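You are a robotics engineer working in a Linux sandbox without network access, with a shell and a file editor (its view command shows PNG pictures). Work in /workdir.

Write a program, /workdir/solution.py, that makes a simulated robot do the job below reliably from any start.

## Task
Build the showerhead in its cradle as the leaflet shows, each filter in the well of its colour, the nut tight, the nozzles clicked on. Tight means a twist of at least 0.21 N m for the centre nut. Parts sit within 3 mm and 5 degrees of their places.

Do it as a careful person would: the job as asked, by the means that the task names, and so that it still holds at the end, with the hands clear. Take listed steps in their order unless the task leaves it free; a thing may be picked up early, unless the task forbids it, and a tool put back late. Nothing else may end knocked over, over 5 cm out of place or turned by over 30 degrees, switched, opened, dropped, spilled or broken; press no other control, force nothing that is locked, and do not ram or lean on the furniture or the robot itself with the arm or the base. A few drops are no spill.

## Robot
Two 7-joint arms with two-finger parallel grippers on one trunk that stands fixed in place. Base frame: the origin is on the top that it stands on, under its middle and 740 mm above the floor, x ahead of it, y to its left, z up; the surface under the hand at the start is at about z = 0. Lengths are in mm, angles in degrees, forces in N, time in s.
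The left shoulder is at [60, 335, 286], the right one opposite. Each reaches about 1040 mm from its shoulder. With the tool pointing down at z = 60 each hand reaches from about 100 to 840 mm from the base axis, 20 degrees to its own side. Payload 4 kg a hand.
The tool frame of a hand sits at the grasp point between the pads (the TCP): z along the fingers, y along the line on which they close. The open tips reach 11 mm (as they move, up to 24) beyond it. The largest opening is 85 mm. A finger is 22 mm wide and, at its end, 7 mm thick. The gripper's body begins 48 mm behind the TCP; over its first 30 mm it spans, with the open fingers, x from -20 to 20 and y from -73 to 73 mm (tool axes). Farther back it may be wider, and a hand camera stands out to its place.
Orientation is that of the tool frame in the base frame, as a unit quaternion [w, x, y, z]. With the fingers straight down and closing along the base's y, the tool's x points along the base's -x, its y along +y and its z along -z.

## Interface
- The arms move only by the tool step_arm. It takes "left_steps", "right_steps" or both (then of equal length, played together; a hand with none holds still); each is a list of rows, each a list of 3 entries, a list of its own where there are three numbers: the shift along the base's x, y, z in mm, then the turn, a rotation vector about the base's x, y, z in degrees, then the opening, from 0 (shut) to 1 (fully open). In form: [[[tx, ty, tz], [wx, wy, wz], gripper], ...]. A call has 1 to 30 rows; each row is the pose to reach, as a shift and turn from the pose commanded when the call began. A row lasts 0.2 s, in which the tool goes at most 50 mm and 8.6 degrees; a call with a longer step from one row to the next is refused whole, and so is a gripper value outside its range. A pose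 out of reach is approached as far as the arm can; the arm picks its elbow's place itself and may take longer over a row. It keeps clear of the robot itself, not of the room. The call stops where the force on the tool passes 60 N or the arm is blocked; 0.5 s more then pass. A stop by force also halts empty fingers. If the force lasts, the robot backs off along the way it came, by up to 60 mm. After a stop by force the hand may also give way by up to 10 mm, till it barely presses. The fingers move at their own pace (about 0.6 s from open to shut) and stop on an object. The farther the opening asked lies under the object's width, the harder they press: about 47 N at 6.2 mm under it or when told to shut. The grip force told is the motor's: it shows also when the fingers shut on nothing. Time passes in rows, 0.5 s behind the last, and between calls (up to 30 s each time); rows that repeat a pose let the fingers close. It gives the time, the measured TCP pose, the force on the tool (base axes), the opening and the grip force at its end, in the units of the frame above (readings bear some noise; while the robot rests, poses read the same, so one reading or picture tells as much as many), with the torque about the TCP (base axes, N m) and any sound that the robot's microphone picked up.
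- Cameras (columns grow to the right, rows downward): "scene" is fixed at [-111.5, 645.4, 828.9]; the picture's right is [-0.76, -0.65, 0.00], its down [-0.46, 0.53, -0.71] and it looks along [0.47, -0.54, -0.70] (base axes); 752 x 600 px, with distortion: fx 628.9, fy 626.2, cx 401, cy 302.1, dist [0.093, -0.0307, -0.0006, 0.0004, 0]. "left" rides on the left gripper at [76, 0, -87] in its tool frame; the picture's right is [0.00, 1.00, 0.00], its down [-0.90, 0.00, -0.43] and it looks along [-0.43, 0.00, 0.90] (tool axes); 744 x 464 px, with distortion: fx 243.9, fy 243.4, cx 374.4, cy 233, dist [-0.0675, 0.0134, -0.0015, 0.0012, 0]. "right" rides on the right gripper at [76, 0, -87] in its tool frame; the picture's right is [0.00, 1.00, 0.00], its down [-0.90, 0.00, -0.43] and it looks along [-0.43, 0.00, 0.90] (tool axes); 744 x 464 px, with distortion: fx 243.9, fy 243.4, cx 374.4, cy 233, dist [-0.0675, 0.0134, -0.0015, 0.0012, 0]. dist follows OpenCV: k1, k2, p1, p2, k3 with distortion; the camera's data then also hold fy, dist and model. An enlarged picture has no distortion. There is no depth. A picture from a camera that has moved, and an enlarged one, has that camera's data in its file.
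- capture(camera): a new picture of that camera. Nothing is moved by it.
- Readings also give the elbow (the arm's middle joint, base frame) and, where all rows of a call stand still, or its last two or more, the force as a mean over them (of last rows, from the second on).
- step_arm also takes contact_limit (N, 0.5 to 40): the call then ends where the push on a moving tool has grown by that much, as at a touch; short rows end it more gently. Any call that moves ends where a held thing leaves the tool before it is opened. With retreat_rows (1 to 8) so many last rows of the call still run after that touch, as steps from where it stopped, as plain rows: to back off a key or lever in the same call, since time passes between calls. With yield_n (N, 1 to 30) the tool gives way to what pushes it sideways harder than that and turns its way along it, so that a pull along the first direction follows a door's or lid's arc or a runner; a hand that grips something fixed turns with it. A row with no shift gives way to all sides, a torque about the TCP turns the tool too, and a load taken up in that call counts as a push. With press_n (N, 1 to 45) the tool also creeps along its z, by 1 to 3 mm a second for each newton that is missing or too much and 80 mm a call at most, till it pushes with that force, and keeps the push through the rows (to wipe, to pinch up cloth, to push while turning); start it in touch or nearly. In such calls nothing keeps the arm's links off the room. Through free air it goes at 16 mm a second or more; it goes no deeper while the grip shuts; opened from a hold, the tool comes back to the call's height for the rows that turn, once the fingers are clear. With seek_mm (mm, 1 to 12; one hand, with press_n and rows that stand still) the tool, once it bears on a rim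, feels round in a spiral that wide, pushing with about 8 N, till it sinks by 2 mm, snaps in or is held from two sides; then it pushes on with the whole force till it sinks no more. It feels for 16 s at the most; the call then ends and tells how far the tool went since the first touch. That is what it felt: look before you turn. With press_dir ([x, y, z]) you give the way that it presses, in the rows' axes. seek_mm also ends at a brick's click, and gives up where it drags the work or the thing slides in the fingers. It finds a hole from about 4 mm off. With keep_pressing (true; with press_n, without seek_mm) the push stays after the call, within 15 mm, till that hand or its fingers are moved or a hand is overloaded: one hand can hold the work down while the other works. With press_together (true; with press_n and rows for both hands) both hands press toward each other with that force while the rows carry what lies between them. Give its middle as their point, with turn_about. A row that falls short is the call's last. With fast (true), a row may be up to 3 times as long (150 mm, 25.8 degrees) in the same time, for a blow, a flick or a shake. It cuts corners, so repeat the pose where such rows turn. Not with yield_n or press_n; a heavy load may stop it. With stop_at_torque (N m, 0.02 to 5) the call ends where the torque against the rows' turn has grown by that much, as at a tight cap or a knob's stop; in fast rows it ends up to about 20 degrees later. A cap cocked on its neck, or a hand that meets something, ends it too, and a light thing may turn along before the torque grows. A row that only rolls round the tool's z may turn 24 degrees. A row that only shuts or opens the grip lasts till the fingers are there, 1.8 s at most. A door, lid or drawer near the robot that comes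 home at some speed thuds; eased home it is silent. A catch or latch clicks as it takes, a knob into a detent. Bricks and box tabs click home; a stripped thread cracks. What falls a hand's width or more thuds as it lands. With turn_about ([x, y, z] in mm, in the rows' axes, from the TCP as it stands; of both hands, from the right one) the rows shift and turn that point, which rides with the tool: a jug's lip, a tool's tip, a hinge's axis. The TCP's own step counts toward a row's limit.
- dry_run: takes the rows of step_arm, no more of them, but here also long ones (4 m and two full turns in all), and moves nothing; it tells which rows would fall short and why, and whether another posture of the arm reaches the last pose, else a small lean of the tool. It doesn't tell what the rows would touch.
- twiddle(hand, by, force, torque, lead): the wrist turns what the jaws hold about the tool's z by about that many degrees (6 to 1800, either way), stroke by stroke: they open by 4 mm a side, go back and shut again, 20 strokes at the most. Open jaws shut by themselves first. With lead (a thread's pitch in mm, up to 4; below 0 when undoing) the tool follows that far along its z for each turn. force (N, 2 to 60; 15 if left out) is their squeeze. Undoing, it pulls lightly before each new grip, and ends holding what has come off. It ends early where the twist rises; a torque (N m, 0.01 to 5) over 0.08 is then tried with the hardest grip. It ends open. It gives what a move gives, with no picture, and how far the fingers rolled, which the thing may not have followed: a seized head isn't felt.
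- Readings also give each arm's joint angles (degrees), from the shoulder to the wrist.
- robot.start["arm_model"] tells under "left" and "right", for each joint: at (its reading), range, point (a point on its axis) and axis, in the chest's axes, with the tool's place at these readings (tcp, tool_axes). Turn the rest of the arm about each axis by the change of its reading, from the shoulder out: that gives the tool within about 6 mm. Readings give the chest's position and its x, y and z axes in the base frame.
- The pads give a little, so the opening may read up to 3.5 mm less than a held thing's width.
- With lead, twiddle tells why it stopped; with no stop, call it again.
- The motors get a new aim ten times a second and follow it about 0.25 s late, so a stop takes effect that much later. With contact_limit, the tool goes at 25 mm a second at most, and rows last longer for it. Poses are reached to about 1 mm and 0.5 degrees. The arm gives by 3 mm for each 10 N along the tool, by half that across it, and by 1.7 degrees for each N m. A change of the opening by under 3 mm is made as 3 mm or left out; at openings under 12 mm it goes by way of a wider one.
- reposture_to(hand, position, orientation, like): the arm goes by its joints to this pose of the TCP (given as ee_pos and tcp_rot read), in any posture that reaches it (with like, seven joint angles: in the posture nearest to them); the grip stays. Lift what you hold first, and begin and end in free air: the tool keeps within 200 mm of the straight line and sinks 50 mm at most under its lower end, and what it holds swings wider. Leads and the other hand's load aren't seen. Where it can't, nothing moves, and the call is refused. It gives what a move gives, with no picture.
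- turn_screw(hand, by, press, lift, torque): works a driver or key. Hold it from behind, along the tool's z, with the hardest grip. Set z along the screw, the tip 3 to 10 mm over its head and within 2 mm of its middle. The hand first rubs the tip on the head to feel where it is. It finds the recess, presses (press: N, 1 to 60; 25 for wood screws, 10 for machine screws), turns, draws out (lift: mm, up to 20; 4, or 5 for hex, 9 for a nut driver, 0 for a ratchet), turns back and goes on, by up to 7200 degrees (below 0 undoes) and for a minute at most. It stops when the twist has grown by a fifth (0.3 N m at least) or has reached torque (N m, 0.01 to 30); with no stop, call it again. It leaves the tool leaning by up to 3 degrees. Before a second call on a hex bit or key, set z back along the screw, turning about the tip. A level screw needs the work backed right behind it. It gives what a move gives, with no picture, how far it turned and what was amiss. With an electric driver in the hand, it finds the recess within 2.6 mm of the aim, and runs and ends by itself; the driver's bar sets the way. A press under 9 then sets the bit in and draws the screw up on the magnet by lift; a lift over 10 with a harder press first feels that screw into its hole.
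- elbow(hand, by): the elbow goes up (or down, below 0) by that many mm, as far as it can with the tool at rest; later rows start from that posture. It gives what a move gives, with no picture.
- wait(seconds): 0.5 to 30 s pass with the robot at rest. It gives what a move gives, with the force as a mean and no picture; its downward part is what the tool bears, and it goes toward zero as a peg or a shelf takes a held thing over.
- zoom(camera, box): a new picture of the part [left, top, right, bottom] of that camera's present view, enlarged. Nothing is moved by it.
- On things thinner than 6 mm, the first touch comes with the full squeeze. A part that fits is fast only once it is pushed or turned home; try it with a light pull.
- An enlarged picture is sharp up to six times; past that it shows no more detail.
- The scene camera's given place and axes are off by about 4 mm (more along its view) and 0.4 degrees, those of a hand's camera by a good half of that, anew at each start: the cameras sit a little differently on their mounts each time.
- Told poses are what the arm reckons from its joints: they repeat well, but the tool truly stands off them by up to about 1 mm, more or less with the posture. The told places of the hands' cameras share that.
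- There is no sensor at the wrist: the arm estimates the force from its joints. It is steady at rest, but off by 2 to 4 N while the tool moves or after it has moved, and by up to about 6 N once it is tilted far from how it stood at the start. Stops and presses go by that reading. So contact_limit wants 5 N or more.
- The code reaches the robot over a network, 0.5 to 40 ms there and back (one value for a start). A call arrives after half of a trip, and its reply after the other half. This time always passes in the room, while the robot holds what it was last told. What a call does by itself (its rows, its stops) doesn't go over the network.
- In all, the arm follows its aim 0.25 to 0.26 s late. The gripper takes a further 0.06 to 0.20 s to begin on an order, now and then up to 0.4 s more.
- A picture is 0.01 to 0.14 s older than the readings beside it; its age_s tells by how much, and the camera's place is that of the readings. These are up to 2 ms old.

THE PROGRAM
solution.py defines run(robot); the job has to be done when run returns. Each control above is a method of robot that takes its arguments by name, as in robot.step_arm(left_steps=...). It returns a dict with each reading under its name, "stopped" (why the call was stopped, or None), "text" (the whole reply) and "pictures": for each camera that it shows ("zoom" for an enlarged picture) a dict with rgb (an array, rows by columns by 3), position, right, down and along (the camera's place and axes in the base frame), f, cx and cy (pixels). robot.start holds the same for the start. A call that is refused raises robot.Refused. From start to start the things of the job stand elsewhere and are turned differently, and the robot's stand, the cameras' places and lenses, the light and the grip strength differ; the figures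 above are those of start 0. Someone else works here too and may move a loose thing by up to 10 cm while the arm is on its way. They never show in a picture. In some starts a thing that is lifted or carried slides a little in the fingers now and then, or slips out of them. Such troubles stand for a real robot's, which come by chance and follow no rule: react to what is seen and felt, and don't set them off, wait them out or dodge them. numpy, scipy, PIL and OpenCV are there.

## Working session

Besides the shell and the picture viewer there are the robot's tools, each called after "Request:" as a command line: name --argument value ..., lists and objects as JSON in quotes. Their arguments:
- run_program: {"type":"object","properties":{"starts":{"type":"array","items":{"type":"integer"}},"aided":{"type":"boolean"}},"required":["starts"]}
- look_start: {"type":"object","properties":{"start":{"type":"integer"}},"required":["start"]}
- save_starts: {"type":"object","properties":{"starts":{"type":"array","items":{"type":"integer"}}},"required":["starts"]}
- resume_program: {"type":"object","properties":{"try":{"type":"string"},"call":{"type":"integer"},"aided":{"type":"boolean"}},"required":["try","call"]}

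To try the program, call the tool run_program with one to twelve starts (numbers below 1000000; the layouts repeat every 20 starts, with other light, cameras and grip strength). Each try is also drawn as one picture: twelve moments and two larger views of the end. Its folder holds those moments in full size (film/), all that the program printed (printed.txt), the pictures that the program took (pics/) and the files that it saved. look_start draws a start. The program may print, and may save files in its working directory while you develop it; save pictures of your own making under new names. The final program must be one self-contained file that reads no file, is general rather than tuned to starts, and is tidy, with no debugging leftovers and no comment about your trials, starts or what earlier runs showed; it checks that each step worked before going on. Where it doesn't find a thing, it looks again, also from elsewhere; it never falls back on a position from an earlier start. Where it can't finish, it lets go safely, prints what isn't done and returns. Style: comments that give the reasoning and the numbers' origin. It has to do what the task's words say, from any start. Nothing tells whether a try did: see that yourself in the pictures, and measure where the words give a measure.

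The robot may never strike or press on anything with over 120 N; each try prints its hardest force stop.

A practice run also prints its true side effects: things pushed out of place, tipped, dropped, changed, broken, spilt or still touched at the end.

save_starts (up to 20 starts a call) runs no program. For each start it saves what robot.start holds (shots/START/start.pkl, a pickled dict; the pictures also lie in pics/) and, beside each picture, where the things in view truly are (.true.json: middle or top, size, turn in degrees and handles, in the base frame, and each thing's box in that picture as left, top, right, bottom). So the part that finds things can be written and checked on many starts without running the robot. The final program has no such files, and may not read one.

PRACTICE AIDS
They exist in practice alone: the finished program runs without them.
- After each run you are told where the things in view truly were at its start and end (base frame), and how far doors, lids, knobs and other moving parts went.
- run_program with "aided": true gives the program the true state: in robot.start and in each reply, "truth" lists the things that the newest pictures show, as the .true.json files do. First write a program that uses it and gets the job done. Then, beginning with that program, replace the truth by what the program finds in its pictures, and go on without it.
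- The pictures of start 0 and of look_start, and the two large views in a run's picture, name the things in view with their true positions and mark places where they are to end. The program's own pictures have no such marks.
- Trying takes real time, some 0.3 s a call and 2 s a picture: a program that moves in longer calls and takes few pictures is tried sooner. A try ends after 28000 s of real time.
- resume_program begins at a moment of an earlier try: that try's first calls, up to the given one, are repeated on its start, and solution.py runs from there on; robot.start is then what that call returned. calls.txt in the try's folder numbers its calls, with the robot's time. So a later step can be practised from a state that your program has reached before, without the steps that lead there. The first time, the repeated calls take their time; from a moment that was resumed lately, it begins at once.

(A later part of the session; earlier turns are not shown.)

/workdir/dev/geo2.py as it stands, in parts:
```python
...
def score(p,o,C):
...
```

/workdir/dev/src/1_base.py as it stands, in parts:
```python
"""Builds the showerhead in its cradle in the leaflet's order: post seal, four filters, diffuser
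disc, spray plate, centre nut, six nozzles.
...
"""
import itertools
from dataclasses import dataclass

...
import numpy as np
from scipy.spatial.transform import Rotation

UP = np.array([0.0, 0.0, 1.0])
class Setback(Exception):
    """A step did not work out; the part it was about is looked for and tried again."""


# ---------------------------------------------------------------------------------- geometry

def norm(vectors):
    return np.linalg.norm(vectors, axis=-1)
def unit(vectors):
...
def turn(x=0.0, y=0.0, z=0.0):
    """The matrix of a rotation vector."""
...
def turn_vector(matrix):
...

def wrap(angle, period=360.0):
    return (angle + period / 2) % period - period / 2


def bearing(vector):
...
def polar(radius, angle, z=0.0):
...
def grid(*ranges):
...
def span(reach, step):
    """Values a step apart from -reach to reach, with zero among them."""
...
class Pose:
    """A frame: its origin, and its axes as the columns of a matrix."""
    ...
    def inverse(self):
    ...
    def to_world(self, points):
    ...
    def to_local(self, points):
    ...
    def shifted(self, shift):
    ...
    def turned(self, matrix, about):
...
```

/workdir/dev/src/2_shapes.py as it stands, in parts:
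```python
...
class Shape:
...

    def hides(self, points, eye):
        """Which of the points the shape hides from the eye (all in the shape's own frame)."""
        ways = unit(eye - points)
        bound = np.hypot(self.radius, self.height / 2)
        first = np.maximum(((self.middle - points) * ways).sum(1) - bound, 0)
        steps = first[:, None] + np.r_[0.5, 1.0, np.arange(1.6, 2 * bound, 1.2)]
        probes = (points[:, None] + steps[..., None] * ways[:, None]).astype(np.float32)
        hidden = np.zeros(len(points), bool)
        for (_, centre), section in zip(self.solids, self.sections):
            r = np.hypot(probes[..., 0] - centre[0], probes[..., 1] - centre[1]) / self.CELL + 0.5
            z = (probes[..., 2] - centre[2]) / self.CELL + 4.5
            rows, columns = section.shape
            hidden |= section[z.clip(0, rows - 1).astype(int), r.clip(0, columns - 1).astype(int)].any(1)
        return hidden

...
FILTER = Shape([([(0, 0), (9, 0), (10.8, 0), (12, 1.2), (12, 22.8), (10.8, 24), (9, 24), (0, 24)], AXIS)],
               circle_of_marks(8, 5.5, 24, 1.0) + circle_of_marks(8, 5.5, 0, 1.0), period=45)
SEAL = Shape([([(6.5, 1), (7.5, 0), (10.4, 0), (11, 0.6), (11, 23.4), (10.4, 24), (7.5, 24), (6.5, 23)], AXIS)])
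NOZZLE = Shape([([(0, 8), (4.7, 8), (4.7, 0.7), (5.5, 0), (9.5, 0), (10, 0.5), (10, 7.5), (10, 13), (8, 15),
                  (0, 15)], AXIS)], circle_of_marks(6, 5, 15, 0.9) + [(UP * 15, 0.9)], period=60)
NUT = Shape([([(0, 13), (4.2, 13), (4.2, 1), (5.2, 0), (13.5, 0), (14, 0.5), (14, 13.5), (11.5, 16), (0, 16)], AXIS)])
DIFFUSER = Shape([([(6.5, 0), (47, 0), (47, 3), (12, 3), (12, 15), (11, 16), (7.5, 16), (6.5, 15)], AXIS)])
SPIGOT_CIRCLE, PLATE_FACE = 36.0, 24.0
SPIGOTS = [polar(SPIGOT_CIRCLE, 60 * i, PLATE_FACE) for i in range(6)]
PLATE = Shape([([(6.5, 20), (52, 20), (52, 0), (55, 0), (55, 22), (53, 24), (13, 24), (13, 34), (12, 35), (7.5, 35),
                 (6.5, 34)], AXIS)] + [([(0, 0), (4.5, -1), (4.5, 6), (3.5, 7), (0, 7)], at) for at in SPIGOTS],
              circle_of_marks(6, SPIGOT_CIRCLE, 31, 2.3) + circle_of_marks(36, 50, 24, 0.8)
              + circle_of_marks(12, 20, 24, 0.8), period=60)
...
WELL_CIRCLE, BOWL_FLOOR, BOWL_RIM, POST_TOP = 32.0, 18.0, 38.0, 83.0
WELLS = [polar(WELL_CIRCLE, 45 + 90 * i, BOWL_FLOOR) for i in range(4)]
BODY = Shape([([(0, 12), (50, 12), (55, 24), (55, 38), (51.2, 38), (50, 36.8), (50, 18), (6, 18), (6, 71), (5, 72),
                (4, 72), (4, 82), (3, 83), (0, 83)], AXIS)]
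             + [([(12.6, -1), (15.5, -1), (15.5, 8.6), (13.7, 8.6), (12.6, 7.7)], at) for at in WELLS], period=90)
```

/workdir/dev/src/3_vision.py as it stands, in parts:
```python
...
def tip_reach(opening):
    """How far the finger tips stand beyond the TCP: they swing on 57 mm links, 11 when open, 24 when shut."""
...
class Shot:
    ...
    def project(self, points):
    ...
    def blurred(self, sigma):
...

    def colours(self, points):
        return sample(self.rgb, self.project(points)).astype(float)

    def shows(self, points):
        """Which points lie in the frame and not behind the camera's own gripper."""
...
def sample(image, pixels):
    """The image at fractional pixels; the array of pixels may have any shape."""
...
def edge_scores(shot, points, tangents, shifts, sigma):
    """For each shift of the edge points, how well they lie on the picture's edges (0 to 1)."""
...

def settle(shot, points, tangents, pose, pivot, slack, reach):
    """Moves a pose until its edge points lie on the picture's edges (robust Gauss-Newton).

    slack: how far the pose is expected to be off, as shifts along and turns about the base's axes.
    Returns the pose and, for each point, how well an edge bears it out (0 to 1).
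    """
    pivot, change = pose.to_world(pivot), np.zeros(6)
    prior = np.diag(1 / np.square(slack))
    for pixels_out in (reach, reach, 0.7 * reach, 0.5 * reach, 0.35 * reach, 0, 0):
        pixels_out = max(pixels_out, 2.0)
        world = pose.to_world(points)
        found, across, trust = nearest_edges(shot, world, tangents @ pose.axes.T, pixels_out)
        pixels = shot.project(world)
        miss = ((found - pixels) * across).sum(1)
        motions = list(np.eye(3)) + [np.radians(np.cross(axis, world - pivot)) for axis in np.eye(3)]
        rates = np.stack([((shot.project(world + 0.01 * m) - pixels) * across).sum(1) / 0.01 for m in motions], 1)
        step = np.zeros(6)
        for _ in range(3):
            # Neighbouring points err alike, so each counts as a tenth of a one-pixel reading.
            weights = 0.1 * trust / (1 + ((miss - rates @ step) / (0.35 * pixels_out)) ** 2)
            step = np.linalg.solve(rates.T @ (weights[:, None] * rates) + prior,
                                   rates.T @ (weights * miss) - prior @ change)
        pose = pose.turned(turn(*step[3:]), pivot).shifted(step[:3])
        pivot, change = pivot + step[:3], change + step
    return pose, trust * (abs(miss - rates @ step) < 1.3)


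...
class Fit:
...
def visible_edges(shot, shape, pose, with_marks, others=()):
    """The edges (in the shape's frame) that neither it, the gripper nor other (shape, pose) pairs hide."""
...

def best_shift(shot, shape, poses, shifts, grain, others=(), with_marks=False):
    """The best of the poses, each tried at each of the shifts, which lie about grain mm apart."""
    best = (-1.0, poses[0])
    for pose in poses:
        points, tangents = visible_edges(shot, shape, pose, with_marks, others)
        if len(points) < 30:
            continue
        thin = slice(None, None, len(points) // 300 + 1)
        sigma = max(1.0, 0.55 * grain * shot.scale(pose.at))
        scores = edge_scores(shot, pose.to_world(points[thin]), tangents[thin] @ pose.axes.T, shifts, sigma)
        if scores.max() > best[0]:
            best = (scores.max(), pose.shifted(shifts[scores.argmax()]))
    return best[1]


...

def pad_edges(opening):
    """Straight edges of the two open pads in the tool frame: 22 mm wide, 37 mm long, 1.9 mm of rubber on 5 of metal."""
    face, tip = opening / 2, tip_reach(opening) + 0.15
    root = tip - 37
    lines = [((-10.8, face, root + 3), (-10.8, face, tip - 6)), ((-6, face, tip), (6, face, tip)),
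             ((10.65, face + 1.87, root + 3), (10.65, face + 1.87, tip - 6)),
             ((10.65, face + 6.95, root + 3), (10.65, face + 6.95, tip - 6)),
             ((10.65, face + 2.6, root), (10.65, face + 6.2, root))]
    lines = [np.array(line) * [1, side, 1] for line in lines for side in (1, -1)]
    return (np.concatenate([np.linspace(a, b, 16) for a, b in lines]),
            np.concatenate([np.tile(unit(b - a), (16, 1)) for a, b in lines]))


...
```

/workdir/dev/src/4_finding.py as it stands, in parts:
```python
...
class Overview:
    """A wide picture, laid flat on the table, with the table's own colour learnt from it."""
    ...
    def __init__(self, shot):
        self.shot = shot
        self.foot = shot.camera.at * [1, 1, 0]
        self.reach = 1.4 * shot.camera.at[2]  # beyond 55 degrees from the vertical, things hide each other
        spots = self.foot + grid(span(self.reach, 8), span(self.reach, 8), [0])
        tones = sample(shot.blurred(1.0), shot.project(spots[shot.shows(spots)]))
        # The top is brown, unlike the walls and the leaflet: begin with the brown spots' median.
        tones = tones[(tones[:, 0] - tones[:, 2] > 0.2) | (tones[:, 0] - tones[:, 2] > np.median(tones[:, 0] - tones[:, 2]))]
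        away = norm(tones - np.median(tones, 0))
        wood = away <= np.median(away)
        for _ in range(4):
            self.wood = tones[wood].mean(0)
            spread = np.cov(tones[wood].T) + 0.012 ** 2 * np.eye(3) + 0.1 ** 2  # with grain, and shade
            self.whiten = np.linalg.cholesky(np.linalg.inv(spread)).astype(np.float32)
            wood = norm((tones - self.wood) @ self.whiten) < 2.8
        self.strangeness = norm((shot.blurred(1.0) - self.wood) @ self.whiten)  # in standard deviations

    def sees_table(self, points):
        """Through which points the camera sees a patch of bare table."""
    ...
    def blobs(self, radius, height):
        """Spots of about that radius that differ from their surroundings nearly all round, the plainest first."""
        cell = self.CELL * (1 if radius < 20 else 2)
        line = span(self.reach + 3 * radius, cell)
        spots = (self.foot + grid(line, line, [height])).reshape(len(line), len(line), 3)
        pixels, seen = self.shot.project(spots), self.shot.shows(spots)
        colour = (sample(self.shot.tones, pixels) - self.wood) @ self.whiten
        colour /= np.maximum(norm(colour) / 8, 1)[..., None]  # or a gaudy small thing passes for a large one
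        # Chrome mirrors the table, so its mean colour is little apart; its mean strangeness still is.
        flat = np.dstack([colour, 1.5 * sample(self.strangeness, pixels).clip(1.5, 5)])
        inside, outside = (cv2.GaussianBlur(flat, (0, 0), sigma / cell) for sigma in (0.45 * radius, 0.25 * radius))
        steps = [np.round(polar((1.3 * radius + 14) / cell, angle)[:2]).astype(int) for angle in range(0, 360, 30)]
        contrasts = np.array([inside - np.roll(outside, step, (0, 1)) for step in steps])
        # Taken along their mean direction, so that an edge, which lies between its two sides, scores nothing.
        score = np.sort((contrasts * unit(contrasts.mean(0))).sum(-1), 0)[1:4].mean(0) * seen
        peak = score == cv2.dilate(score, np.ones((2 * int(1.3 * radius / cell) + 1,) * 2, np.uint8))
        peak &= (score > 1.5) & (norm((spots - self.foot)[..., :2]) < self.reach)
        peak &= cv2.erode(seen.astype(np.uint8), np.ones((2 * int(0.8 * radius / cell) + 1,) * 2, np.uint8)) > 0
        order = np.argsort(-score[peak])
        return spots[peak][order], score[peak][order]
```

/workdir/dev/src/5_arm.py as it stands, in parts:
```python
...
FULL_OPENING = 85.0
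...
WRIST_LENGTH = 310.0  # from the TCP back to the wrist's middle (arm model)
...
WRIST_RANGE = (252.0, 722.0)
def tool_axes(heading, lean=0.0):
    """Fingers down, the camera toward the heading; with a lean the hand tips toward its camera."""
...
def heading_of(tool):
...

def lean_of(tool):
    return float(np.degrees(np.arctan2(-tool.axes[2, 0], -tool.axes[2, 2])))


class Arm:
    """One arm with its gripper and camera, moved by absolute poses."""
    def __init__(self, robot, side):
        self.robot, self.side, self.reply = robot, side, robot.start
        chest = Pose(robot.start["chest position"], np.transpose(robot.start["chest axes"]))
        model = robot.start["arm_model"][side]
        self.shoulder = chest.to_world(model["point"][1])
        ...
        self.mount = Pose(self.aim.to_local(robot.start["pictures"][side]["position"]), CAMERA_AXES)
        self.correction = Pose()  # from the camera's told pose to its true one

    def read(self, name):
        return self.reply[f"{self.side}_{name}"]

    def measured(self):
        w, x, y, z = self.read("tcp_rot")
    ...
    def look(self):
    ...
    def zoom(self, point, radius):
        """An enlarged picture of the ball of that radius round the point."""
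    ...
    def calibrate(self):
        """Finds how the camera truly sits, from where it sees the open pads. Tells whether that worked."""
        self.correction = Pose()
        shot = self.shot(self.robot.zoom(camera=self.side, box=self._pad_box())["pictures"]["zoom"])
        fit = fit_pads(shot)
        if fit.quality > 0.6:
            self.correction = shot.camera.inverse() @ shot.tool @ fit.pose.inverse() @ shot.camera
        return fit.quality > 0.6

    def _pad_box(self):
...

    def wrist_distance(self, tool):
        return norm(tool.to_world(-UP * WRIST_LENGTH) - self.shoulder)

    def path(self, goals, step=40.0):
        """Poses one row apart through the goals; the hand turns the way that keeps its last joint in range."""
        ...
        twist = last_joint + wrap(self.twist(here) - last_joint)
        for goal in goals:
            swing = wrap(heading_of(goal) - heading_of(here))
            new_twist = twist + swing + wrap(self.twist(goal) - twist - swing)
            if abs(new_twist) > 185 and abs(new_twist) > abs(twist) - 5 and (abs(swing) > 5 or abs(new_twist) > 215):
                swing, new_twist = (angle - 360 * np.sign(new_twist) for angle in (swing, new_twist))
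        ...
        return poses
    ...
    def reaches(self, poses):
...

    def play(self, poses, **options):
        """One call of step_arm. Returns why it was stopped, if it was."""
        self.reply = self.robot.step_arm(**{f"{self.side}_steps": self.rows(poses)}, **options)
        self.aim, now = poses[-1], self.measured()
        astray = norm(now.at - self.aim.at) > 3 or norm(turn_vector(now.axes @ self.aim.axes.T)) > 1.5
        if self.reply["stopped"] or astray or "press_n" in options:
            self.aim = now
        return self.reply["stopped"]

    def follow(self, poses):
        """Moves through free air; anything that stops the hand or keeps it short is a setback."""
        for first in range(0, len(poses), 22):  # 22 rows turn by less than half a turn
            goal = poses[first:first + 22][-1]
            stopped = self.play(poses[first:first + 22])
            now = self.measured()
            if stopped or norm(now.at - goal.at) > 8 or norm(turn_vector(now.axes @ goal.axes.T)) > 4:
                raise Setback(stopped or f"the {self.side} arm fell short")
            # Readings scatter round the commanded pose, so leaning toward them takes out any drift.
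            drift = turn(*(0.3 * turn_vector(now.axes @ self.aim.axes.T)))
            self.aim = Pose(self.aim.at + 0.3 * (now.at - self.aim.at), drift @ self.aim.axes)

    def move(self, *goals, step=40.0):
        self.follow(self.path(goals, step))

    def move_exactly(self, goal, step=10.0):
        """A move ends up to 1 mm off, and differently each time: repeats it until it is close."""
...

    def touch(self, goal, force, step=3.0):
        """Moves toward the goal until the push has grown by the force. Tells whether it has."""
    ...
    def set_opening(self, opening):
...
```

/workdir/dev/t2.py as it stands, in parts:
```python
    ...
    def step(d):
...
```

View /tmp/m.png

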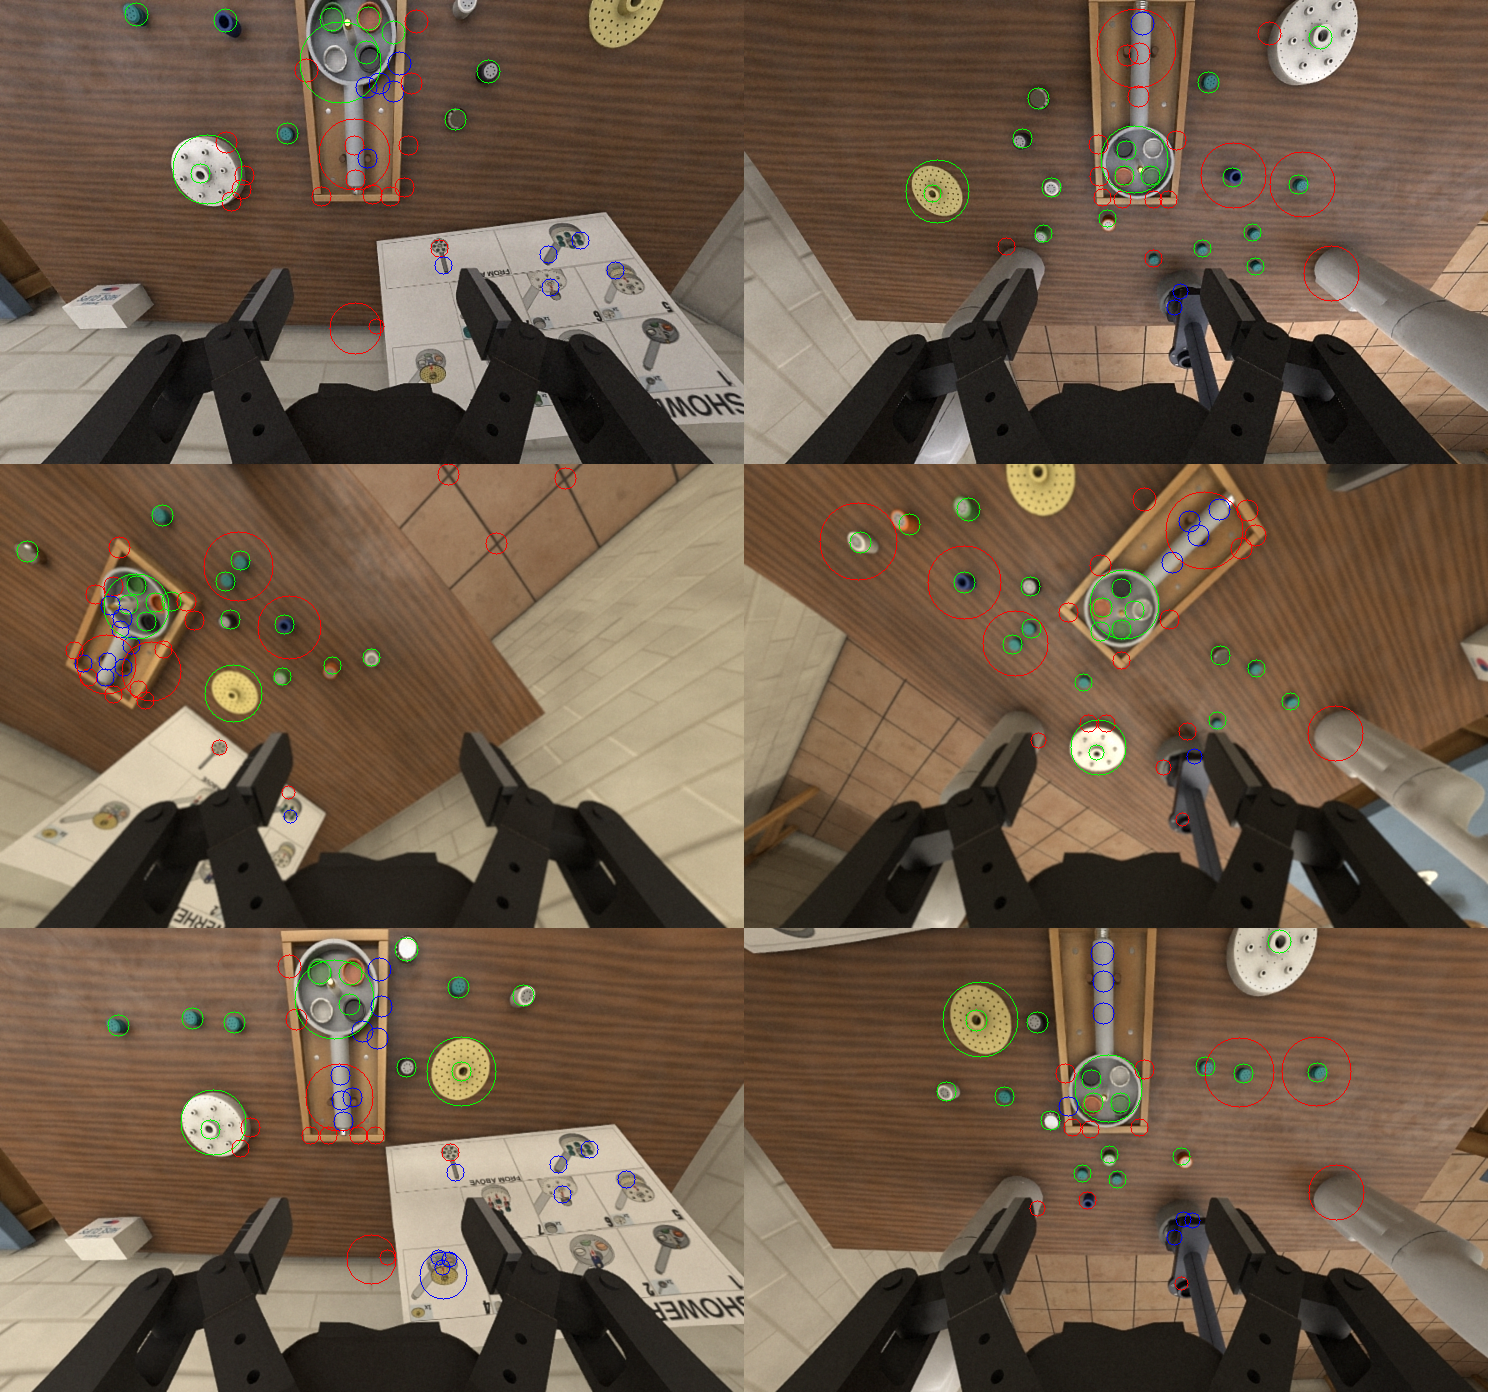

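```bash
cd /workdir && python3 - <<'EOF'
p='dev/src/2_shapes.py'; s=open(p).read()
s=s.rstrip('\n')+'''


@dataclass(eq=False)
class Kind:
    """A kind of part, and how it is held."""
    name: str
    shape: Shape
    width: float  # where the fingers take it
    tips: float  # how far over its underside the finger tips end, so that they stay clear of its seat
    colour: str = None  # where that tells it from others
    ledge: float = 0.0  # the height of the disc round a hub
    squeeze: float = 0.0  # the opening asked for
    count: int = 1
    two_ended: bool = False  # it is the same either way up


POST_SEAL = Kind("post seal", SEAL, 22, 12, "blue", squeeze=18.5, two_ended=True)  # rubber: a hard grip flattens it
FILTERS = [Kind(f"{name} filter", FILTER, 24, 13, colour, two_ended=True) for name, colour
           in (("cotton", "white"), ("carbon", "black"), ("citrus", "orange"), ("mineral", "green"))]
DIFFUSER_DISC = Kind("diffuser disc", DIFFUSER, 24, 5.5, ledge=3)
SPRAY_PLATE = Kind("spray plate", PLATE, 26, 26, ledge=PLATE_FACE)
CENTRE_NUT = Kind("centre nut", NUT, 28, 3)
NOZZLES = Kind("nozzle", NOZZLE, 20, 3, "teal", count=6)
KINDS = [POST_SEAL, *FILTERS, DIFFUSER_DISC, SPRAY_PLATE, CENTRE_NUT, NOZZLES]


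@dataclass(eq=False)
class Part:
    kind: Kind
    pose: Pose
    seated: bool = False
    setbacks: int = 0

    @property
    def middle(self):
        return self.pose.to_world(self.kind.shape.middle)

'''
s=s.replace('''    def hides(self, points, eye):''','''    def turned_over(self, pose):
        return pose @ Pose(UP * self.height, turn(x=180))

    def hides(self, points, eye):''')
open(p,'w').write(s)

p='dev/src/3_vision.py'; s=open(p).read()
s=s.replace('''def settle(shot, points, tangents, pose, pivot, slack, reach):''','''def settle(shot, points, tangents, pose, pivot, slack, reach, axes=np.eye(3)):''')
s=s.replace("as shifts along and turns about the base's axes.","as shifts along and turns about the axes.")
s=s.replace("motions = list(np.eye(3)) + [np.radians(np.cross(axis, world - pivot)) for axis in np.eye(3)]","motions = list(axes.T) + [np.radians(np.cross(axis, world - pivot)) for axis in axes.T]")
s=s.replace('''        pose = pose.turned(turn(*step[3:]), pivot).shifted(step[:3])
        pivot, change = pivot + step[:3], change + step''','''        pose = pose.turned(turn(*axes @ step[3:]), pivot).shifted(axes @ step[:3])
        pivot, change = pivot + axes @ step[:3], change + step''')
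a=s.index("def best_shift("); b=s.index("def pad_edges")
s=s[:a]+'''def best_shifts(shot, shape, poses, shifts, grain, others=()):
    """Each pose at the best of the shifts, which lie about grain mm apart; the best pose first."""
    ranked = []
    for pose in poses:
        points, tangents = visible_edges(shot, shape, pose, False, others)
        if len(points) < 30:
            ranked.append((-1.0, pose))
            continue
        thin = slice(None, None, len(points) // 250 + 1)
        sigma = max(1.0, 0.55 * grain * shot.scale(poses[0].at))
        scores = edge_scores(shot, pose.to_world(points[thin]), tangents[thin] @ pose.axes.T, shifts, sigma)
        ranked.append((scores.max(), pose.shifted(shifts[scores.argmax()])))
    return [pose for _, pose in sorted(ranked, key=lambda entry: -entry[0])]


def best_spin(shot, shape, pose):
    """Turns a shape about its own axis until its marks fall on spots darker than their surroundings."""
    poses = [pose @ Pose(axes=turn(z=angle)) for angle in span(shape.period / 2, 0.5)]
    marks, scale = np.array([candidate.to_world(shape.marks) for candidate in poses]), shot.scale(pose.at)
    darkness = sample(shot.blurred(2 * scale) - shot.blurred(0.5 * scale), shot.project(marks)).sum(-1)
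    return poses[(darkness.clip(0, 1) * shot.shows(marks)).sum(1).argmax()]


def fit_shape(shot, shape, poses, shifts, slack, others=(), axes=np.eye(3)):
    """Finds a shape near one of the poses: a search over the shifts, a finer one, then least squares."""
    pose = best_shifts(shot, shape, poses, shifts @ axes.T, 1.2, others)[0]
    sight = unit(pose.to_world(shape.middle) - shot.camera.at)
    sideways = unit(np.cross(sight, shot.camera.axes[:, 1]))
    fine = grid(span(1.2, 0.3), span(1.2, 0.3), span(min(slack[2], 3), 1.5))
    pose = best_shifts(shot, shape, [pose], fine @ [sideways, np.cross(sight, sideways), sight], 0.3, others)[0]
    support, reach = np.zeros(1), 0.55 * shot.scale(pose.at)
    for with_marks in (False, True):
        if with_marks and len(shape.marks):
            pose = best_spin(shot, shape, pose)
        points, tangents = visible_edges(shot, shape, pose, with_marks, others)
        if len(points) < 30:
            return Fit(pose, 0.0)
        pose, support = settle(shot, points, tangents, pose, shape.middle, slack, reach, axes)
    return Fit(pose, float(support.mean()))


def best_of(fits):
    return max(fits, key=lambda fit: fit.quality)


'''+s[b:]
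s=s.replace('''    def colours(self, points):
        return sample(self.rgb, self.project(points)).astype(float)

''','')
open(p,'w').write(s)

p='dev/src/4_finding.py'; s=open(p).read()
s=s.replace('''        tones = tones[(tones[:, 0] - tones[:, 2] > 0.2) | (tones[:, 0] - tones[:, 2] > np.median(tones[:, 0] - tones[:, 2]))]
        away = norm(tones - np.median(tones, 0))
        wood = away <= np.median(away)
''','''        redness = tones[:, 0] - tones[:, 1]
        away = norm(tones - np.median(tones[redness >= np.percentile(redness, 40)], 0))
        wood = away <= np.percentile(away, 40)
''').replace("# The top is brown, unlike the walls and the leaflet: begin with the brown spots' median.","# The top is reddish brown, unlike the walls and the leaflet: begin with the redder spots' median.")
s=s.replace("score > 1.5","score > 3").replace('''        order = np.argsort(-score[peak])
        return spots[peak][order], score[peak][order]
''','''        return spots[peak][np.argsort(-score[peak])]


def colour_name(shot, points):
    """The kit's colours lie far enough apart for fixed limits, whatever a camera's cast."""
    red, green, blue = np.median(sample(shot.tones, shot.project(points)), 0)
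    if blue - green > 0.2:
        return "blue"
    if green - red > 0.12:
        return "teal" if blue - red > 0.6 * (green - red) else "green"
    if red - green > 0.3:
        return "orange"
    return "black" if green < np.log(25 + 75) else "white"


def part_colour(shot, shape, pose, others=()):
    """The colour of a small part's wall and the rims of its ends."""
    rings = [(shape.radius - 1.5, 0), (shape.radius - 1.5, shape.height), (shape.radius, shape.height / 2)]
    points = pose.to_world([polar(r, angle, z) for r, z in rings for angle in range(0, 360, 10)])
    seen = shot.shows(points)
    for other, place in [(shape, pose), *others]:
        seen &= ~other.hides(place.to_local(points), place.to_local(shot.camera.at))
    return colour_name(shot, points[seen]) if seen.any() else None


def recognise(shot, shape, spot, tilts, floors, others=()):
    """Fits a shape to a blob, resting at one of the tilts (any way round) on a floor at one of the heights."""
    rise = (shot.camera.at - spot) / (shot.camera.at - spot)[2]  # along the line of sight, for each mm of height
    large, level = shape.radius > 20, len(floors) == 1 and all(tilt % 90 == 0 for tilt in tilts)
    poses = []
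    for tilt in tilts:
        across, along = abs(np.sin(np.radians(tilt))), abs(np.cos(np.radians(tilt)))
        middle = spot + rise * (np.mean(floors) + shape.radius * across + shape.height / 2 * along - spot[2])
        ways = np.arange(0, 90, 7.5) if shape is BODY else np.linspace(0, 360, int(23 * across) + 1, endpoint=False)
        poses += [Pose(middle, turn(z=way) @ turn(y=tilt)) @ Pose(-shape.middle) for way in ways]
    reach, grain = (27, 3.0) if large else (14, 2.0)  # how far a blob's middle may be from the thing's
    frame = np.array([[1, 0, 0], [0, 1, 0], rise])
    shifts = grid(span(reach, grain), span(reach, grain), floors - np.mean(floors)) @ frame
    fine = grid(span(grain, 1), span(grain, 1), [0] if level else span(9, 3)) @ frame
    fits = []
    for pose in best_shifts(shot, shape, poses, shifts, grain, others)[:3 if level else 5]:
        nudges = grid([0], [0], span(6, 3) if len(poses) > 2 else [0]) if level else grid(*[span(7, 7)] * 3)
        nudged = [pose.turned(turn(*nudge), pose.to_world(shape.middle)) for nudge in nudges]
        fits.append(fit_shape(shot, shape, nudged, fine, [9, 9, 1, 0.3, 0.3, 9] if level else [9] * 6, others))
    return best_of(fits)
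''')
open(p,'w').write(s)

p='dev/src/5_arm.py'; s=open(p).read()
s=s.replace('''def lean_of(tool):
    return float(np.degrees(np.arctan2(-tool.axes[2, 0], -tool.axes[2, 2])))


''','')
s=s.replace('''        self.correction = Pose()  # from the camera's told pose to its true one
''','''        self.correction = Pose()  # from the camera's told pose to its true one
        self.calibrated = False
        self.part, self.grip = None, None  # what it holds, and that part's pose in the tool frame
        # High up in front of its own shoulder, the hand is out of the other's way and far from any wall.
        self.rest = Pose(self.shoulder * [1, 1.15, 0] + [195, 0, 330], tool_axes(0))
''')
s=s.replace('''        if fit.quality > 0.6:
            self.correction = shot.camera.inverse() @ shot.tool @ fit.pose.inverse() @ shot.camera
        return fit.quality > 0.6
''','''        self.calibrated = fit.quality > 0.6
        if self.calibrated:
            self.correction = shot.camera.inverse() @ shot.tool @ fit.pose.inverse() @ shot.camera
''').replace(" sees the open pads. Tells whether that worked."," sees the open pads.").replace('''        self.correction = Pose()
        shot = self.shot(self.robot.zoom''','''        shot = self.shot(self.robot.zoom''')
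s=s.replace('''    def wrist_distance(self, tool):
        return norm(tool.to_world(-UP * WRIST_LENGTH) - self.shoulder)
''','''    def in_range(self, tool):
        return WRIST_RANGE[0] < norm(tool.to_world(-UP * WRIST_LENGTH) - self.shoulder) < WRIST_RANGE[1]
''')
a=s.index("    def play("); b=s.index("    def move(self")
s=s[:a]+'''    def play(self, poses, **options):
        """One call of step_arm. Returns why it was stopped, if it was."""
        self.reply = self.robot.step_arm(**{f"{self.side}_steps": self.rows(poses)}, **options)
        self.aim = poses[-1]
        # A stop or a row out of reach leaves the command where the hand is; a mere push on the hand does not.
        if self.reply["stopped"] or (not self.is_at(self.aim, 3, 1.5) and norm(self.read("wrist_force")) < 9):
            self.aim = self.measured()
        return self.reply["stopped"]

    def is_at(self, pose, distance, angle):
        now = self.measured()
        return norm(now.at - pose.at) < distance and norm(turn_vector(now.axes @ pose.axes.T)) < angle

    def follow(self, poses):
        """Moves through free air; anything that stops the hand or keeps it short is a setback."""
        for piece in np.array_split(poses, (len(poses) + 21) // 22):  # 22 rows turn by less than half a turn
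            stopped = self.play(piece)
            if stopped or not self.is_at(piece[-1], 8, 4):
                raise Setback(stopped or f"the {self.side} arm fell short")
            # Readings scatter round the commanded pose, so leaning toward them takes out any drift.
            now = self.measured()
            drift = turn(*(0.3 * turn_vector(now.axes @ self.aim.axes.T)))
            self.aim = Pose(self.aim.at + 0.3 * (now.at - self.aim.at), drift @ self.aim.axes)

'''+s[b:]
s=s.rstrip('\n')+'''

    def holds(self):
        """Whether the fingers are still stopped by the part. Only a picture tells that of the soft seal."""
        return self.part is not None and (self.part.kind.squeeze > 0 or self.read("width") > 10)

'''
open(p,'w').write(s)
EOF
cat > dev/src/6_room.py <<'EOF'

# ----------------------------------------------------------------------------- what is where

def block(low, high, step):
    """Points that fill a box."""
    return grid(*[np.linspace(a, b, int(np.ceil((b - a) / step)) + 1) for a, b in zip(low, high)])


def column(foot, radius, low, high):
    """Points on the wall of an upright cylinder."""
    return np.array([foot + polar(radius, angle, z) for angle in range(0, 360, 10) for z in range(low, high + 1, 15)])


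def hand_boxes(opening):
    """The hand as rounded boxes in the tool frame: their middles, half sizes and radii. The pads come first."""
    half, tip = opening / 2, tip_reach(opening)
    one_side = [((-11, half, tip - 20), (11, half + 7, 24)), ((-11, half, tip - 40), (11, half + 14, tip - 20)),
                ((-20, 0, tip - 55), (20, min(half + 35, 73), tip - 40)), ((-20, 0, -95), (20, 73, tip - 55))]
    boxes = [(np.array(corners) * [1, side, 1], 0) for corners in one_side for side in (1, -1)]
    boxes += [(((0, 0, -330), (0, 0, -105)), 47),  # palm and wrist
              (((-68, -28, -115), (0, 28, -75)), 0),  # the gripper's cable box
              (((0, -45, -175), (102, 45, -75)), 0)]  # camera
    corners = np.array([corners for corners, _ in boxes], float)
    return corners.mean(1), np.ptp(corners, axis=1) / 2, np.array([radius for _, radius in boxes])


# The cradle in the body's frame: a tray with 12 mm walls, and the handle between its pegs.
CRADLE_LOW, CRADLE_HIGH, CRADLE_TOP = np.array([-68.0, -68.0]), np.array([218.0, 68.0]), 27.0
CRADLE = block((*CRADLE_LOW, CRADLE_TOP), (*CRADLE_HIGH, CRADLE_TOP), 4)
CRADLE = CRADLE[((CRADLE[:, :2] < CRADLE_LOW + 12.5) | (CRADLE[:, :2] > CRADLE_HIGH - 12.5)).any(1)]
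CRADLE = np.concatenate([CRADLE, CRADLE - 15 * UP, block((55, -13, 26), (204, 13, 38), 5),
                         block((145, -23, 36), (155, 23, 36), 4)])


class Room:
    """The parts found so far, the body in its cradle, and the ground that the hands may be over."""
    CELL = 5.0

    def __init__(self, shoulders):
        self.parts, self.body = [], None
        self.cells = block((-250, -900, 0), (1000, 900, 0), self.CELL).reshape(251, 361, 3)
        feet = [shoulder * [1, 1, 0] for shoulder in shoulders]
        # The robot's own ground is known: two arm bases, wider at the shoulders, and the mast between them.
        self.free = np.hypot(self.cells[..., 0] - feet[0][0], (abs(self.cells[..., 1]) - abs(feet[0][1])).clip(0)) < 200
        self.robot = np.concatenate([column(foot, 49, 0, 700) for foot in feet] + [column(foot, 72, 220, 340) for foot in feet]
                                    + [column(np.zeros(3), 52, 0, 90), block((-110, -28, 85), (77, 28, 107), 8)])
        self.tall = np.zeros((0, 3))
        self.on_table = list(feet)  # all between these spots is table, for it has no bays

    def in_cradle(self, points, margin=0.0):
        if self.body is None:
            return np.zeros(np.shape(points)[:-1], bool)
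        local = self.body.to_local(points)[..., :2]
        return ((local > CRADLE_LOW - margin) & (local < CRADLE_HIGH + margin)).all(-1)

    def loose(self, kind):
        return [part for part in self.parts if part.kind is kind and not part.seated]

    def lacking(self):
        return [kind for kind in KINDS if sum(part.kind is kind for part in self.parts) < kind.count]

    def add(self, part):
        """Notes a part; one more than the kit holds means that an earlier one has been moved."""
        if part.kind not in self.lacking():
            if not self.loose(part.kind):
                return
            self.parts.remove(min(self.loose(part.kind), key=lambda old: norm(old.middle - part.middle)))
        self.parts.append(part)
        self.on_table.append(part.middle)
        self.free |= norm((self.cells - part.middle)[..., :2]) < part.kind.shape.radius + 10

    def forget(self, part):
        if part in self.parts:
            self.parts.remove(part)

    def carve(self, view):
        """Ground where no picture has shown bare table may hold something tall: the leaflet, a box, a wall."""
        self.free |= view.sees_table(self.cells) | view.sees_table(self.cells + 25 * UP) | self.in_cradle(self.cells, 15)
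        square = np.ones((3, 3), np.uint8)
        _, labels, stats, _ = cv2.connectedComponentsWithStats(cv2.morphologyEx(np.uint8(~self.free), cv2.MORPH_OPEN, square))
        self.blocked = (labels > 0) & (stats[labels, cv2.CC_STAT_AREA] * self.CELL ** 2 > 3000)  # larger than a small part
        outline = self.cells[self.blocked & (cv2.erode(np.uint8(self.blocked), square) == 0)]
        self.tall = np.concatenate([outline[level % 2::2] + UP * (5 + 20 * level) for level in range(24)])

    def solids(self, near, without=None):
        """The (shape, pose) pairs that may hide something near that point."""
        pairs = [(part.kind.shape, part.pose) for part in self.parts if part is not without]
        pairs += [(BODY, self.body)] if self.body else []
        return [(shape, pose) for shape, pose in pairs if norm((pose.at - near)[:2]) < shape.radius + 70]

    def obstacles(self, without=None):
        points = [self.robot, self.tall]
        points += [part.pose.to_world(part.kind.shape.points[::2]) for part in self.parts if part is not without]
        if self.body:
            points += [self.body.to_world(BODY.points), self.body.to_world(CRADLE)]
        return np.concatenate(points)


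def clearance(obstacles, tool, opening, shape=None, grip=None):
    """How far the hand, with a shape held at that grip, stays from the obstacle points and the table; 20 at most."""
    middles, halves, radii = hand_boxes(opening)
    centres, extents = tool.to_world(middles), halves @ abs(tool.axes.T) + radii[:, None]
    gap = min(20.0, (centres - extents)[2:, 2].min())  # the pads are meant to come close to the table
    low, high = (centres - extents).min(0) - [40, 40, 50], (centres + extents).max(0) + 40
    local = tool.to_local(obstacles[((obstacles > low) & (obstacles < high)).all(1)])
    beyond = abs(local[:, None] - middles) - halves
    gap = (norm(beyond.clip(0)) + beyond.max(-1).clip(None, 0) - radii).min(initial=gap)
    if shape:
        own = grip.to_local(local) - shape.middle
        gap = np.maximum(norm(own[:, :2]) - shape.radius, abs(own[:, 2]) - shape.height / 2).min(initial=gap)
    return gap

EOF
cat > dev/src/7_handling.py <<'EOF'

# ----------------------------------------------------------------- searching, taking and carrying

LOOK_BACK = 45.0  # how far the hand stands off a part for a close look: the tips then clear the tallest part
LEVEL = [9, 9, 3, 0.3, 0.3, 9]  # slack for a fit of something that rests on a level face


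@dataclass
class Option:
    """A way to do something: the hand travels to the first pose and must then reach the others."""
    cost: float
    arm: Arm
    poses: list
    opening: float
    lean: float = 0.0


class Handler:
    """Finds loose parts, takes them, carries them and sets them down."""

    def __init__(self, robot):
        self.robot = robot
        self.arms = [Arm(robot, side) for side in ("left", "right")]
        self.arm = self.arms[0]  # the one at work; the other one rests
        self.room = Room([arm.shoulder for arm in self.arms])
        self.lost_at = None  # where a part was when it was last missed

    # Getting about

    def route(self, arm, poses, opening):
        """Rows to the first pose: up, across and down, as low as is clear, so that a part that slips falls little."""
        load = (arm.part.kind.shape, arm.grip) if arm.part else ()
        obstacles, start, goal = self.room.obstacles(arm.part), arm.aim, poses[0]
        needed = min(12, *(clearance(obstacles, end, opening, *load) - 1.5 for end in (start, goal)))
        # Whatever hangs lowest passes over the tallest loose part (35 mm), wherever that may have been moved.
        hangs = max([24, *(end.at[2] - (end @ arm.grip).to_world(load[0].points)[:, 2].min() for end in (start, goal) if load)])
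        heights = list(np.arange(hangs + 46, 345, 30))
        if norm((goal.at - start.at)[:2]) < 15:
            heights.insert(0, 0)
        refusals = 0
        for detour, height in itertools.product((0, 120), heights):
            first, last = (end.shifted(UP * max(0, height - end.at[2])) for end in (start, goal))
            across = Pose((first.at + last.at) / 2, first.axes)
            across = [across.shifted(detour * unit((across.at - arm.shoulder) * [1, 1, 0]))] if detour else []
            rows = arm.path([first, *across, last, goal])
            if all(clearance(obstacles, pose, opening, *load) >= needed for pose in arm.path([first, *across, last, goal], 20)):
                if arm.reaches(rows + poses[1:]):
                    return rows
                refusals += 1
                if refusals > 8:
                    break
        return None

    def travel(self, arm, goal):
        rows = self.route(arm, [goal], arm.opening)
        if rows is None:
            raise Setback(f"no clear way for the {arm.side} hand")
        arm.follow(rows)

    def take_turn(self, arm):
        """Sends the other arm to its rest."""
        for other in self.arms:
            if other is not arm and not other.is_at(other.rest, 20, 10):
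                self.travel(other, other.rest)
        self.arm = arm

    def begin_best(self, options, what):
        """Travels to the first pose of the cheapest option that the arm can carry out."""
        for _ in range(min(len(options), 14)):
            option = min(options, key=lambda each: each.cost)
            self.take_turn(option.arm)
            rows = self.route(option.arm, option.poses, option.opening)
            if rows is not None:
                option.arm.opening = option.opening
                option.arm.follow(rows)
                return option
            for other in options:  # its likes will probably fail too
                other.cost += 8 * (other.arm is option.arm and other.lean == option.lean)
            option.cost = np.inf
        raise Setback(f"no hand can get to {what}")

    # Searching

    def survey(self):
        """Looks over the table from where the hands start and from in front of the trunk, where nothing can stand."""
        for arm in self.arms:
            self.look_over(arm)
        for arm in sorted(self.arms, key=lambda each: abs(each.aim.at[1])):
            arm.move(Pose([*arm.aim.at[:2], 335], arm.aim.axes), arm.rest)
        for arm in self.arms:
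            arm.move(Pose(arm.rest.at * [1, 0.35, 1], arm.rest.axes))
            self.look_over(arm)
            arm.move(arm.rest)
            self.look_over(arm)
        self.search(lambda: self.room.body and not self.room.lacking())

    def look_over(self, arm, thorough=False):
        """One wide picture: forgets parts that are gone, names the blobs that are new, and notes the free ground."""
        if not arm.calibrated and arm.opening == FULL_OPENING:
            arm.calibrate()
        room, view = self.room, Overview(arm.look())
        for part in list(room.parts):
            if not part.seated and view.sees_table(part.middle + grid(span(4, 4), span(4, 4), [0])).all():
                room.forget(part)
        for radius, height in ((50, 20), (12, 12)):
            for spot in sorted(view.blobs(radius, height), key=lambda each: bool(room.in_cradle(each))):
                shapes = {kind.shape for kind in room.lacking()} | (set() if room.body else {BODY})
                shapes = [shape for shape in shapes if (shape.radius > 20) == (radius > 20)]
                around = view.sees_table(np.array([spot + polar(2 * radius + 12, angle) for angle in range(0, 360, 15)]))
                # Table all round tells a part from its drawing on the leaflet.
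                likely = thorough if room.in_cradle(spot) else around.mean() > (0.1 if thorough else 0.25)
                if shapes and likely and not self.accounts_for(view.shot, spot):
                    self.identify(arm, spot, shapes, thorough)
        room.carve(view)

    def accounts_for(self, shot, spot):
        """Whether the line of sight to a spot passes through a part that is known already."""
        sight = unit(spot - shot.camera.at)
        return any(norm(np.cross(part.middle - spot, sight)) < part.kind.shape.radius + 3
                   for part in self.room.parts if not (part.seated and part.kind.ledge))

    def identify(self, arm, spot, shapes, thorough):
        """Enlarges a spot and notes what lies there: standing, or if need be lying, or at any tilt."""
        room = self.room
        shot, others = arm.zoom(spot, max(shape.radius for shape in shapes) + 25), room.solids(spot)
        raised = room.in_cradle(spot, 10)  # it may then lie anywhere from the cradle's floor to the spigots' tops
        trials = [((0, 180), [0]), ((90,), [0])] if not room.in_cradle(spot) else []
        if thorough:
            trials.append((range(0, 181, 18), np.arange(0, 73, 18) if raised else [0]))
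        for tilts, floors in trials:
            fits = {shape: recognise(shot, shape, spot, (0,) if shape is BODY else tilts, floors, others)
                    for shape in shapes if shape.radius < 20 or 0 in tilts}
            for shape, fit in sorted(fits.items(), key=lambda entry: -entry[1].quality):
                if fit.quality < 0.55:
                    break
                if shape is BODY:
                    room.body = self.along_handle(arm, fit.pose)
                    return True
                colour = part_colour(shot, shape, fit.pose, others)
                for kind in KINDS:
                    part = Part(kind, fit.pose)
                    if kind.shape is shape and kind.colour in (None, colour) and not self.accounts_for(shot, part.middle):
                        room.add(part)
                        return True
        return False

    def along_handle(self, arm, bowl):
        """The wells give the bowl's turn to a quarter; the cradle's long walls tell which quarter."""
        walls = grid(np.arange(75, 200, 5), [-68, -56, -13, 13, 56, 68], [CRADLE_TOP])
        shot, poses = arm.look(), [bowl @ Pose(axes=turn(z=angle)) for angle in range(0, 360, 90)]
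        scores = [edge_scores(shot, pose.to_world(walls), np.tile(pose.axes[:, 0], (len(walls), 1)), np.zeros((1, 3)), 1.5)[0]
                  * shot.shows(pose.to_world(walls)).mean() for pose in poses]
        best, second = np.sort(scores)[::-1][:2]
        return poses[int(np.argmax(scores))] if best > max(0.35, 1.8 * second) else None

    def view_options(self, spot, height):
        """Poses from which a hand's camera looks down on a spot."""
        options, obstacles = [], self.room.obstacles()
        for arm, heading in itertools.product(self.arms, range(0, 360, 45)):
            tool = Pose([*(spot - polar(40, heading))[:2], height], tool_axes(heading))
            if arm.in_range(tool) and self.room.is_free(tool.at) and clearance(obstacles, tool, FULL_OPENING) > 15:
                options.append(Option(self.effort(arm, tool), arm, [tool], FULL_OPENING))
        return options

    def search(self, found):
        """Looks from ever more places, nearest to where a part was lost first, until found() holds."""
        centre = self.lost_at if self.lost_at is not None else np.array([300.0, 0, 0])
        stations = sorted(grid([150, 370, 590], span(500, 250), [0]), key=lambda spot: norm(spot - centre))
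        stations = [(centre, 190), (centre + [-60, 40, 0], 250)] + [(spot, 280) for spot in stations]
        for spot, height in stations:
            if found():
                return
            try:
                arm = self.begin_best(self.view_options(spot, height), "a place to look from").arm
            except Setback:
                continue
            self.look_over(arm)
            shapes = list({kind.shape for kind in self.room.lacking()})
            if not found() and self.lost_at is not None and shapes and norm((spot - centre)[:2]) < 100:
                self.identify(arm, self.lost_at, shapes, True)
            if not found():
                self.look_over(arm, True)

    def lose(self, part, why):
        self.lost_at = part.middle
        self.room.forget(part)
        return Setback(f"the {part.kind.name} {why}")

    # Taking

    def effort(self, arm, tool):
        """A cost for changing hands, for turning the hand, and for its last joint being near its end."""
        twist = abs(arm.twist(tool))
        return 3 * (arm is not self.arm) + abs(arm.twist(tool) - arm.twist(arm.aim)) / 90 + twist / 90 + max(0, twist - 140) / 4

    def grasp_options(self, part):
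        """Grasps across the part's wall. Along its axis is best; a slanting one means setting it down once more."""
        kind, pose, obstacles = part.kind, part.pose, self.room.obstacles(part)
        leans = (0, 15, -15, 25, -25, 35, -35, 45, -45)
        if pose.tilt > (90 if kind.two_ended else 125):
            pose = kind.shape.turned_over(pose)
            # Taken at 45 degrees one way and set down at 45 the other, a part makes a quarter turn.
            leans = leans if kind.two_ended else (45, -45)
        frame = turn(z=bearing(pose.axes[:, 2])) @ turn(y=pose.tilt) if pose.tilt > 3 else np.eye(3)
        options = []
        for lean, heading in itertools.product(leans, range(0, 360, 15)):
            if lean and options and min(option.cost for option in options) < 8 and abs(lean) < 35:
                continue
            axes = frame @ tool_axes(heading, lean)
            # A slanting pad's rounded corner dips by 9.5 mm times the sine.
            tips = pose.to_world(UP * max(kind.tips, kind.ledge + 1.5 + 9.5 * abs(np.sin(np.radians(lean)))))
            poses = [Pose(tips - (24 + back) * axes[:, 2], axes) for back in (LOOK_BACK, 0)]
            arms = [arm for arm in self.arms if all(map(arm.in_range, poses))]
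            for play in (18, 7) if arms and axes[2, 2] < -0.5 else ():
                gap = min(clearance(obstacles, tool, kind.width + play) for tool in poses)
                cost = (20 + 0.3 * abs(lean)) * (lean != 0) + 3 * max(0, 10 - gap) + 30 * (gap < 0.5) + (18 - play) / 2
                if gap > -6:
                    options += [Option(cost + self.effort(arm, poses[1]), arm, poses, kind.width + play, lean) for arm in arms]
                if gap > 10:
                    break
        return options

    def take(self, kind):
        """Picks up a loose part of that kind; self.arm then holds it."""
        self.search(lambda: self.room.loose(kind) and kind not in self.room.lacking())
        if not self.room.loose(kind):
            raise Stuck(f"the {kind.name} is nowhere to be seen")
        # One that has fallen into the cradle is in the way, so it comes first.
        part = min(self.room.loose(kind), key=lambda each: (each.setbacks // 3, not self.room.in_cradle(each.middle),
                                                            norm(each.middle - self.arm.shoulder)))
        part.setbacks += 1
        option = self.begin_best(self.grasp_options(part), f"the {kind.name}")
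        arm, shape = option.arm, kind.shape
        shot, others = arm.zoom(part.middle, shape.radius + 16), self.room.solids(part.middle, part)
        standing = part.pose.tilt < 3 and not self.room.in_cradle(part.middle)
        shifts = grid(span(7, 1), span(7, 1), [0] if standing else span(4, 2))
        guesses = [part.pose] if kind.two_ended or kind.ledge else [part.pose, shape.turned_over(part.pose)]
        fit = best_of(fit_shape(shot, shape, [guess], shifts, LEVEL if standing else [9] * 6, others) for guess in guesses)
        if fit.quality < 0.45 or kind.colour not in (None, part_colour(shot, shape, fit.pose, others)):
            raise self.lose(part, "is no longer where it was")
        shift, swing = fit.pose.to_world(shape.middle) - part.middle, shortest_turn(part.pose.axes[:, 2], fit.pose.axes[:, 2])
        part.pose = fit.pose
        if norm(turn_vector(swing)) > 12:
            raise Setback(f"the {kind.name} lies otherwise than it seemed")
        grasp = option.poses[1].shifted(shift)
        grasp = grasp.shifted(-UP * fit.pose.at[2]) if standing else grasp.turned(swing, part.middle)
        arm.move(grasp @ Pose(-UP * 28), step=15)
        if arm.touch(grasp, 10, 5) and not arm.is_at(grasp, 2.5, 3):
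            raise Setback(f"a finger met something beside the {kind.name}")
        arm.move_exactly(grasp, 0.6)
        arm.set_opening(kind.squeeze)
        if not kind.squeeze and abs(arm.read("width") - kind.width) > 3.5:
            arm.set_opening(option.opening)
            raise self.lose(part, "was not between the fingers")
        arm.part, arm.grip = part, grasp.inverse() @ part.pose
        arm.move(arm.aim.shifted(-grasp.axes[:, 2] * 12), step=6)

    def measure_grip(self):
        """Finds how the part sits between the fingers now. It can only slide and swing in the pads' plane."""
        arm = self.arm
        part, shape = arm.part, arm.part.kind.shape
        part.pose = arm.measured() @ arm.grip
        if arm.holds():
            shot = arm.zoom(part.middle, shape.radius + 14)
            for reach, swings in ((3, [0]), (12, span(40, 5))):
                guesses = [(shot.tool @ arm.grip).turned(turn(*swing * shot.tool.axes[:, 1]), part.middle) for swing in swings]
                fit = fit_shape(shot, shape, guesses, grid(span(reach, 1), span(1, 1), span(reach - 3, 1.5)),
                                [9, 9, 3, 0.3, 5, 9], axes=shot.tool.axes)
                if fit.quality > (0.55 if reach == 3 else 0.4):
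                    part.pose, arm.grip = fit.pose, shot.tool.inverse() @ fit.pose
                    return
            if not part.kind.squeeze:
                raise Setback(f"the {part.kind.name} sits oddly in the fingers")
        arm.part = None
        raise self.lose(part, "has slipped out of the fingers")

    # Setting down

    def free_spots(self, radius):
        """Spots on the table with room round them for a part and the fingers, where a hand can come straight down."""
        room = self.room
        corners = room.body.to_world(grid(*zip(CRADLE_LOW, CRADLE_HIGH), [0]))
        table = cv2.convexHull(np.float32([*room.on_table, *corners])[:, :2].copy())
        obstacles = cKDTree(room.obstacles(self.arm.part)[:, :2])
        spots = [spot for spot in room.cells[::4, ::4].reshape(-1, 3)
                 if room.is_free(spot) and cv2.pointPolygonTest(table, (spot[0], spot[1]), True) > 10
                 and any(300 < norm((spot - arm.shoulder)[:2]) < 600 for arm in self.arms)
                 and all(norm((spot - arm.shoulder)[:2]) > 260 for arm in self.arms)]
        spots.sort(key=lambda spot: norm(spot - self.arm.aim.at) + 10 * max(0, max(radius + 25, 55) - obstacles.query(spot[:2])[0]))
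        chosen = []
        for spot in spots:
            if all(norm(spot - other) > 50 for other in chosen):
                chosen.append(spot)
        return chosen[:4]

    def set_down(self):
        """Stands the held part on the table, or lays it on its side if the hand cannot lean far enough for that."""
        arm = self.arm
        part, shape, obstacles = arm.part, arm.part.kind.shape, self.room.obstacles(arm.part)

        def resting(spot, heading):
            axis = arm.grip.axes[:, 2]
            lean = wrap(np.degrees(np.arctan2(-axis[0], -axis[2])), 180 if part.kind.two_ended else 360)
            while abs(lean) > 52:
                lean -= 90 * np.sign(lean)
            held = Pose(axes=tool_axes(heading, lean)) @ arm.grip
            return Pose(spot - [*held.to_world(shape.middle)[:2], held.to_world(shape.points)[:, 2].min()], tool_axes(heading, lean))

        options = []
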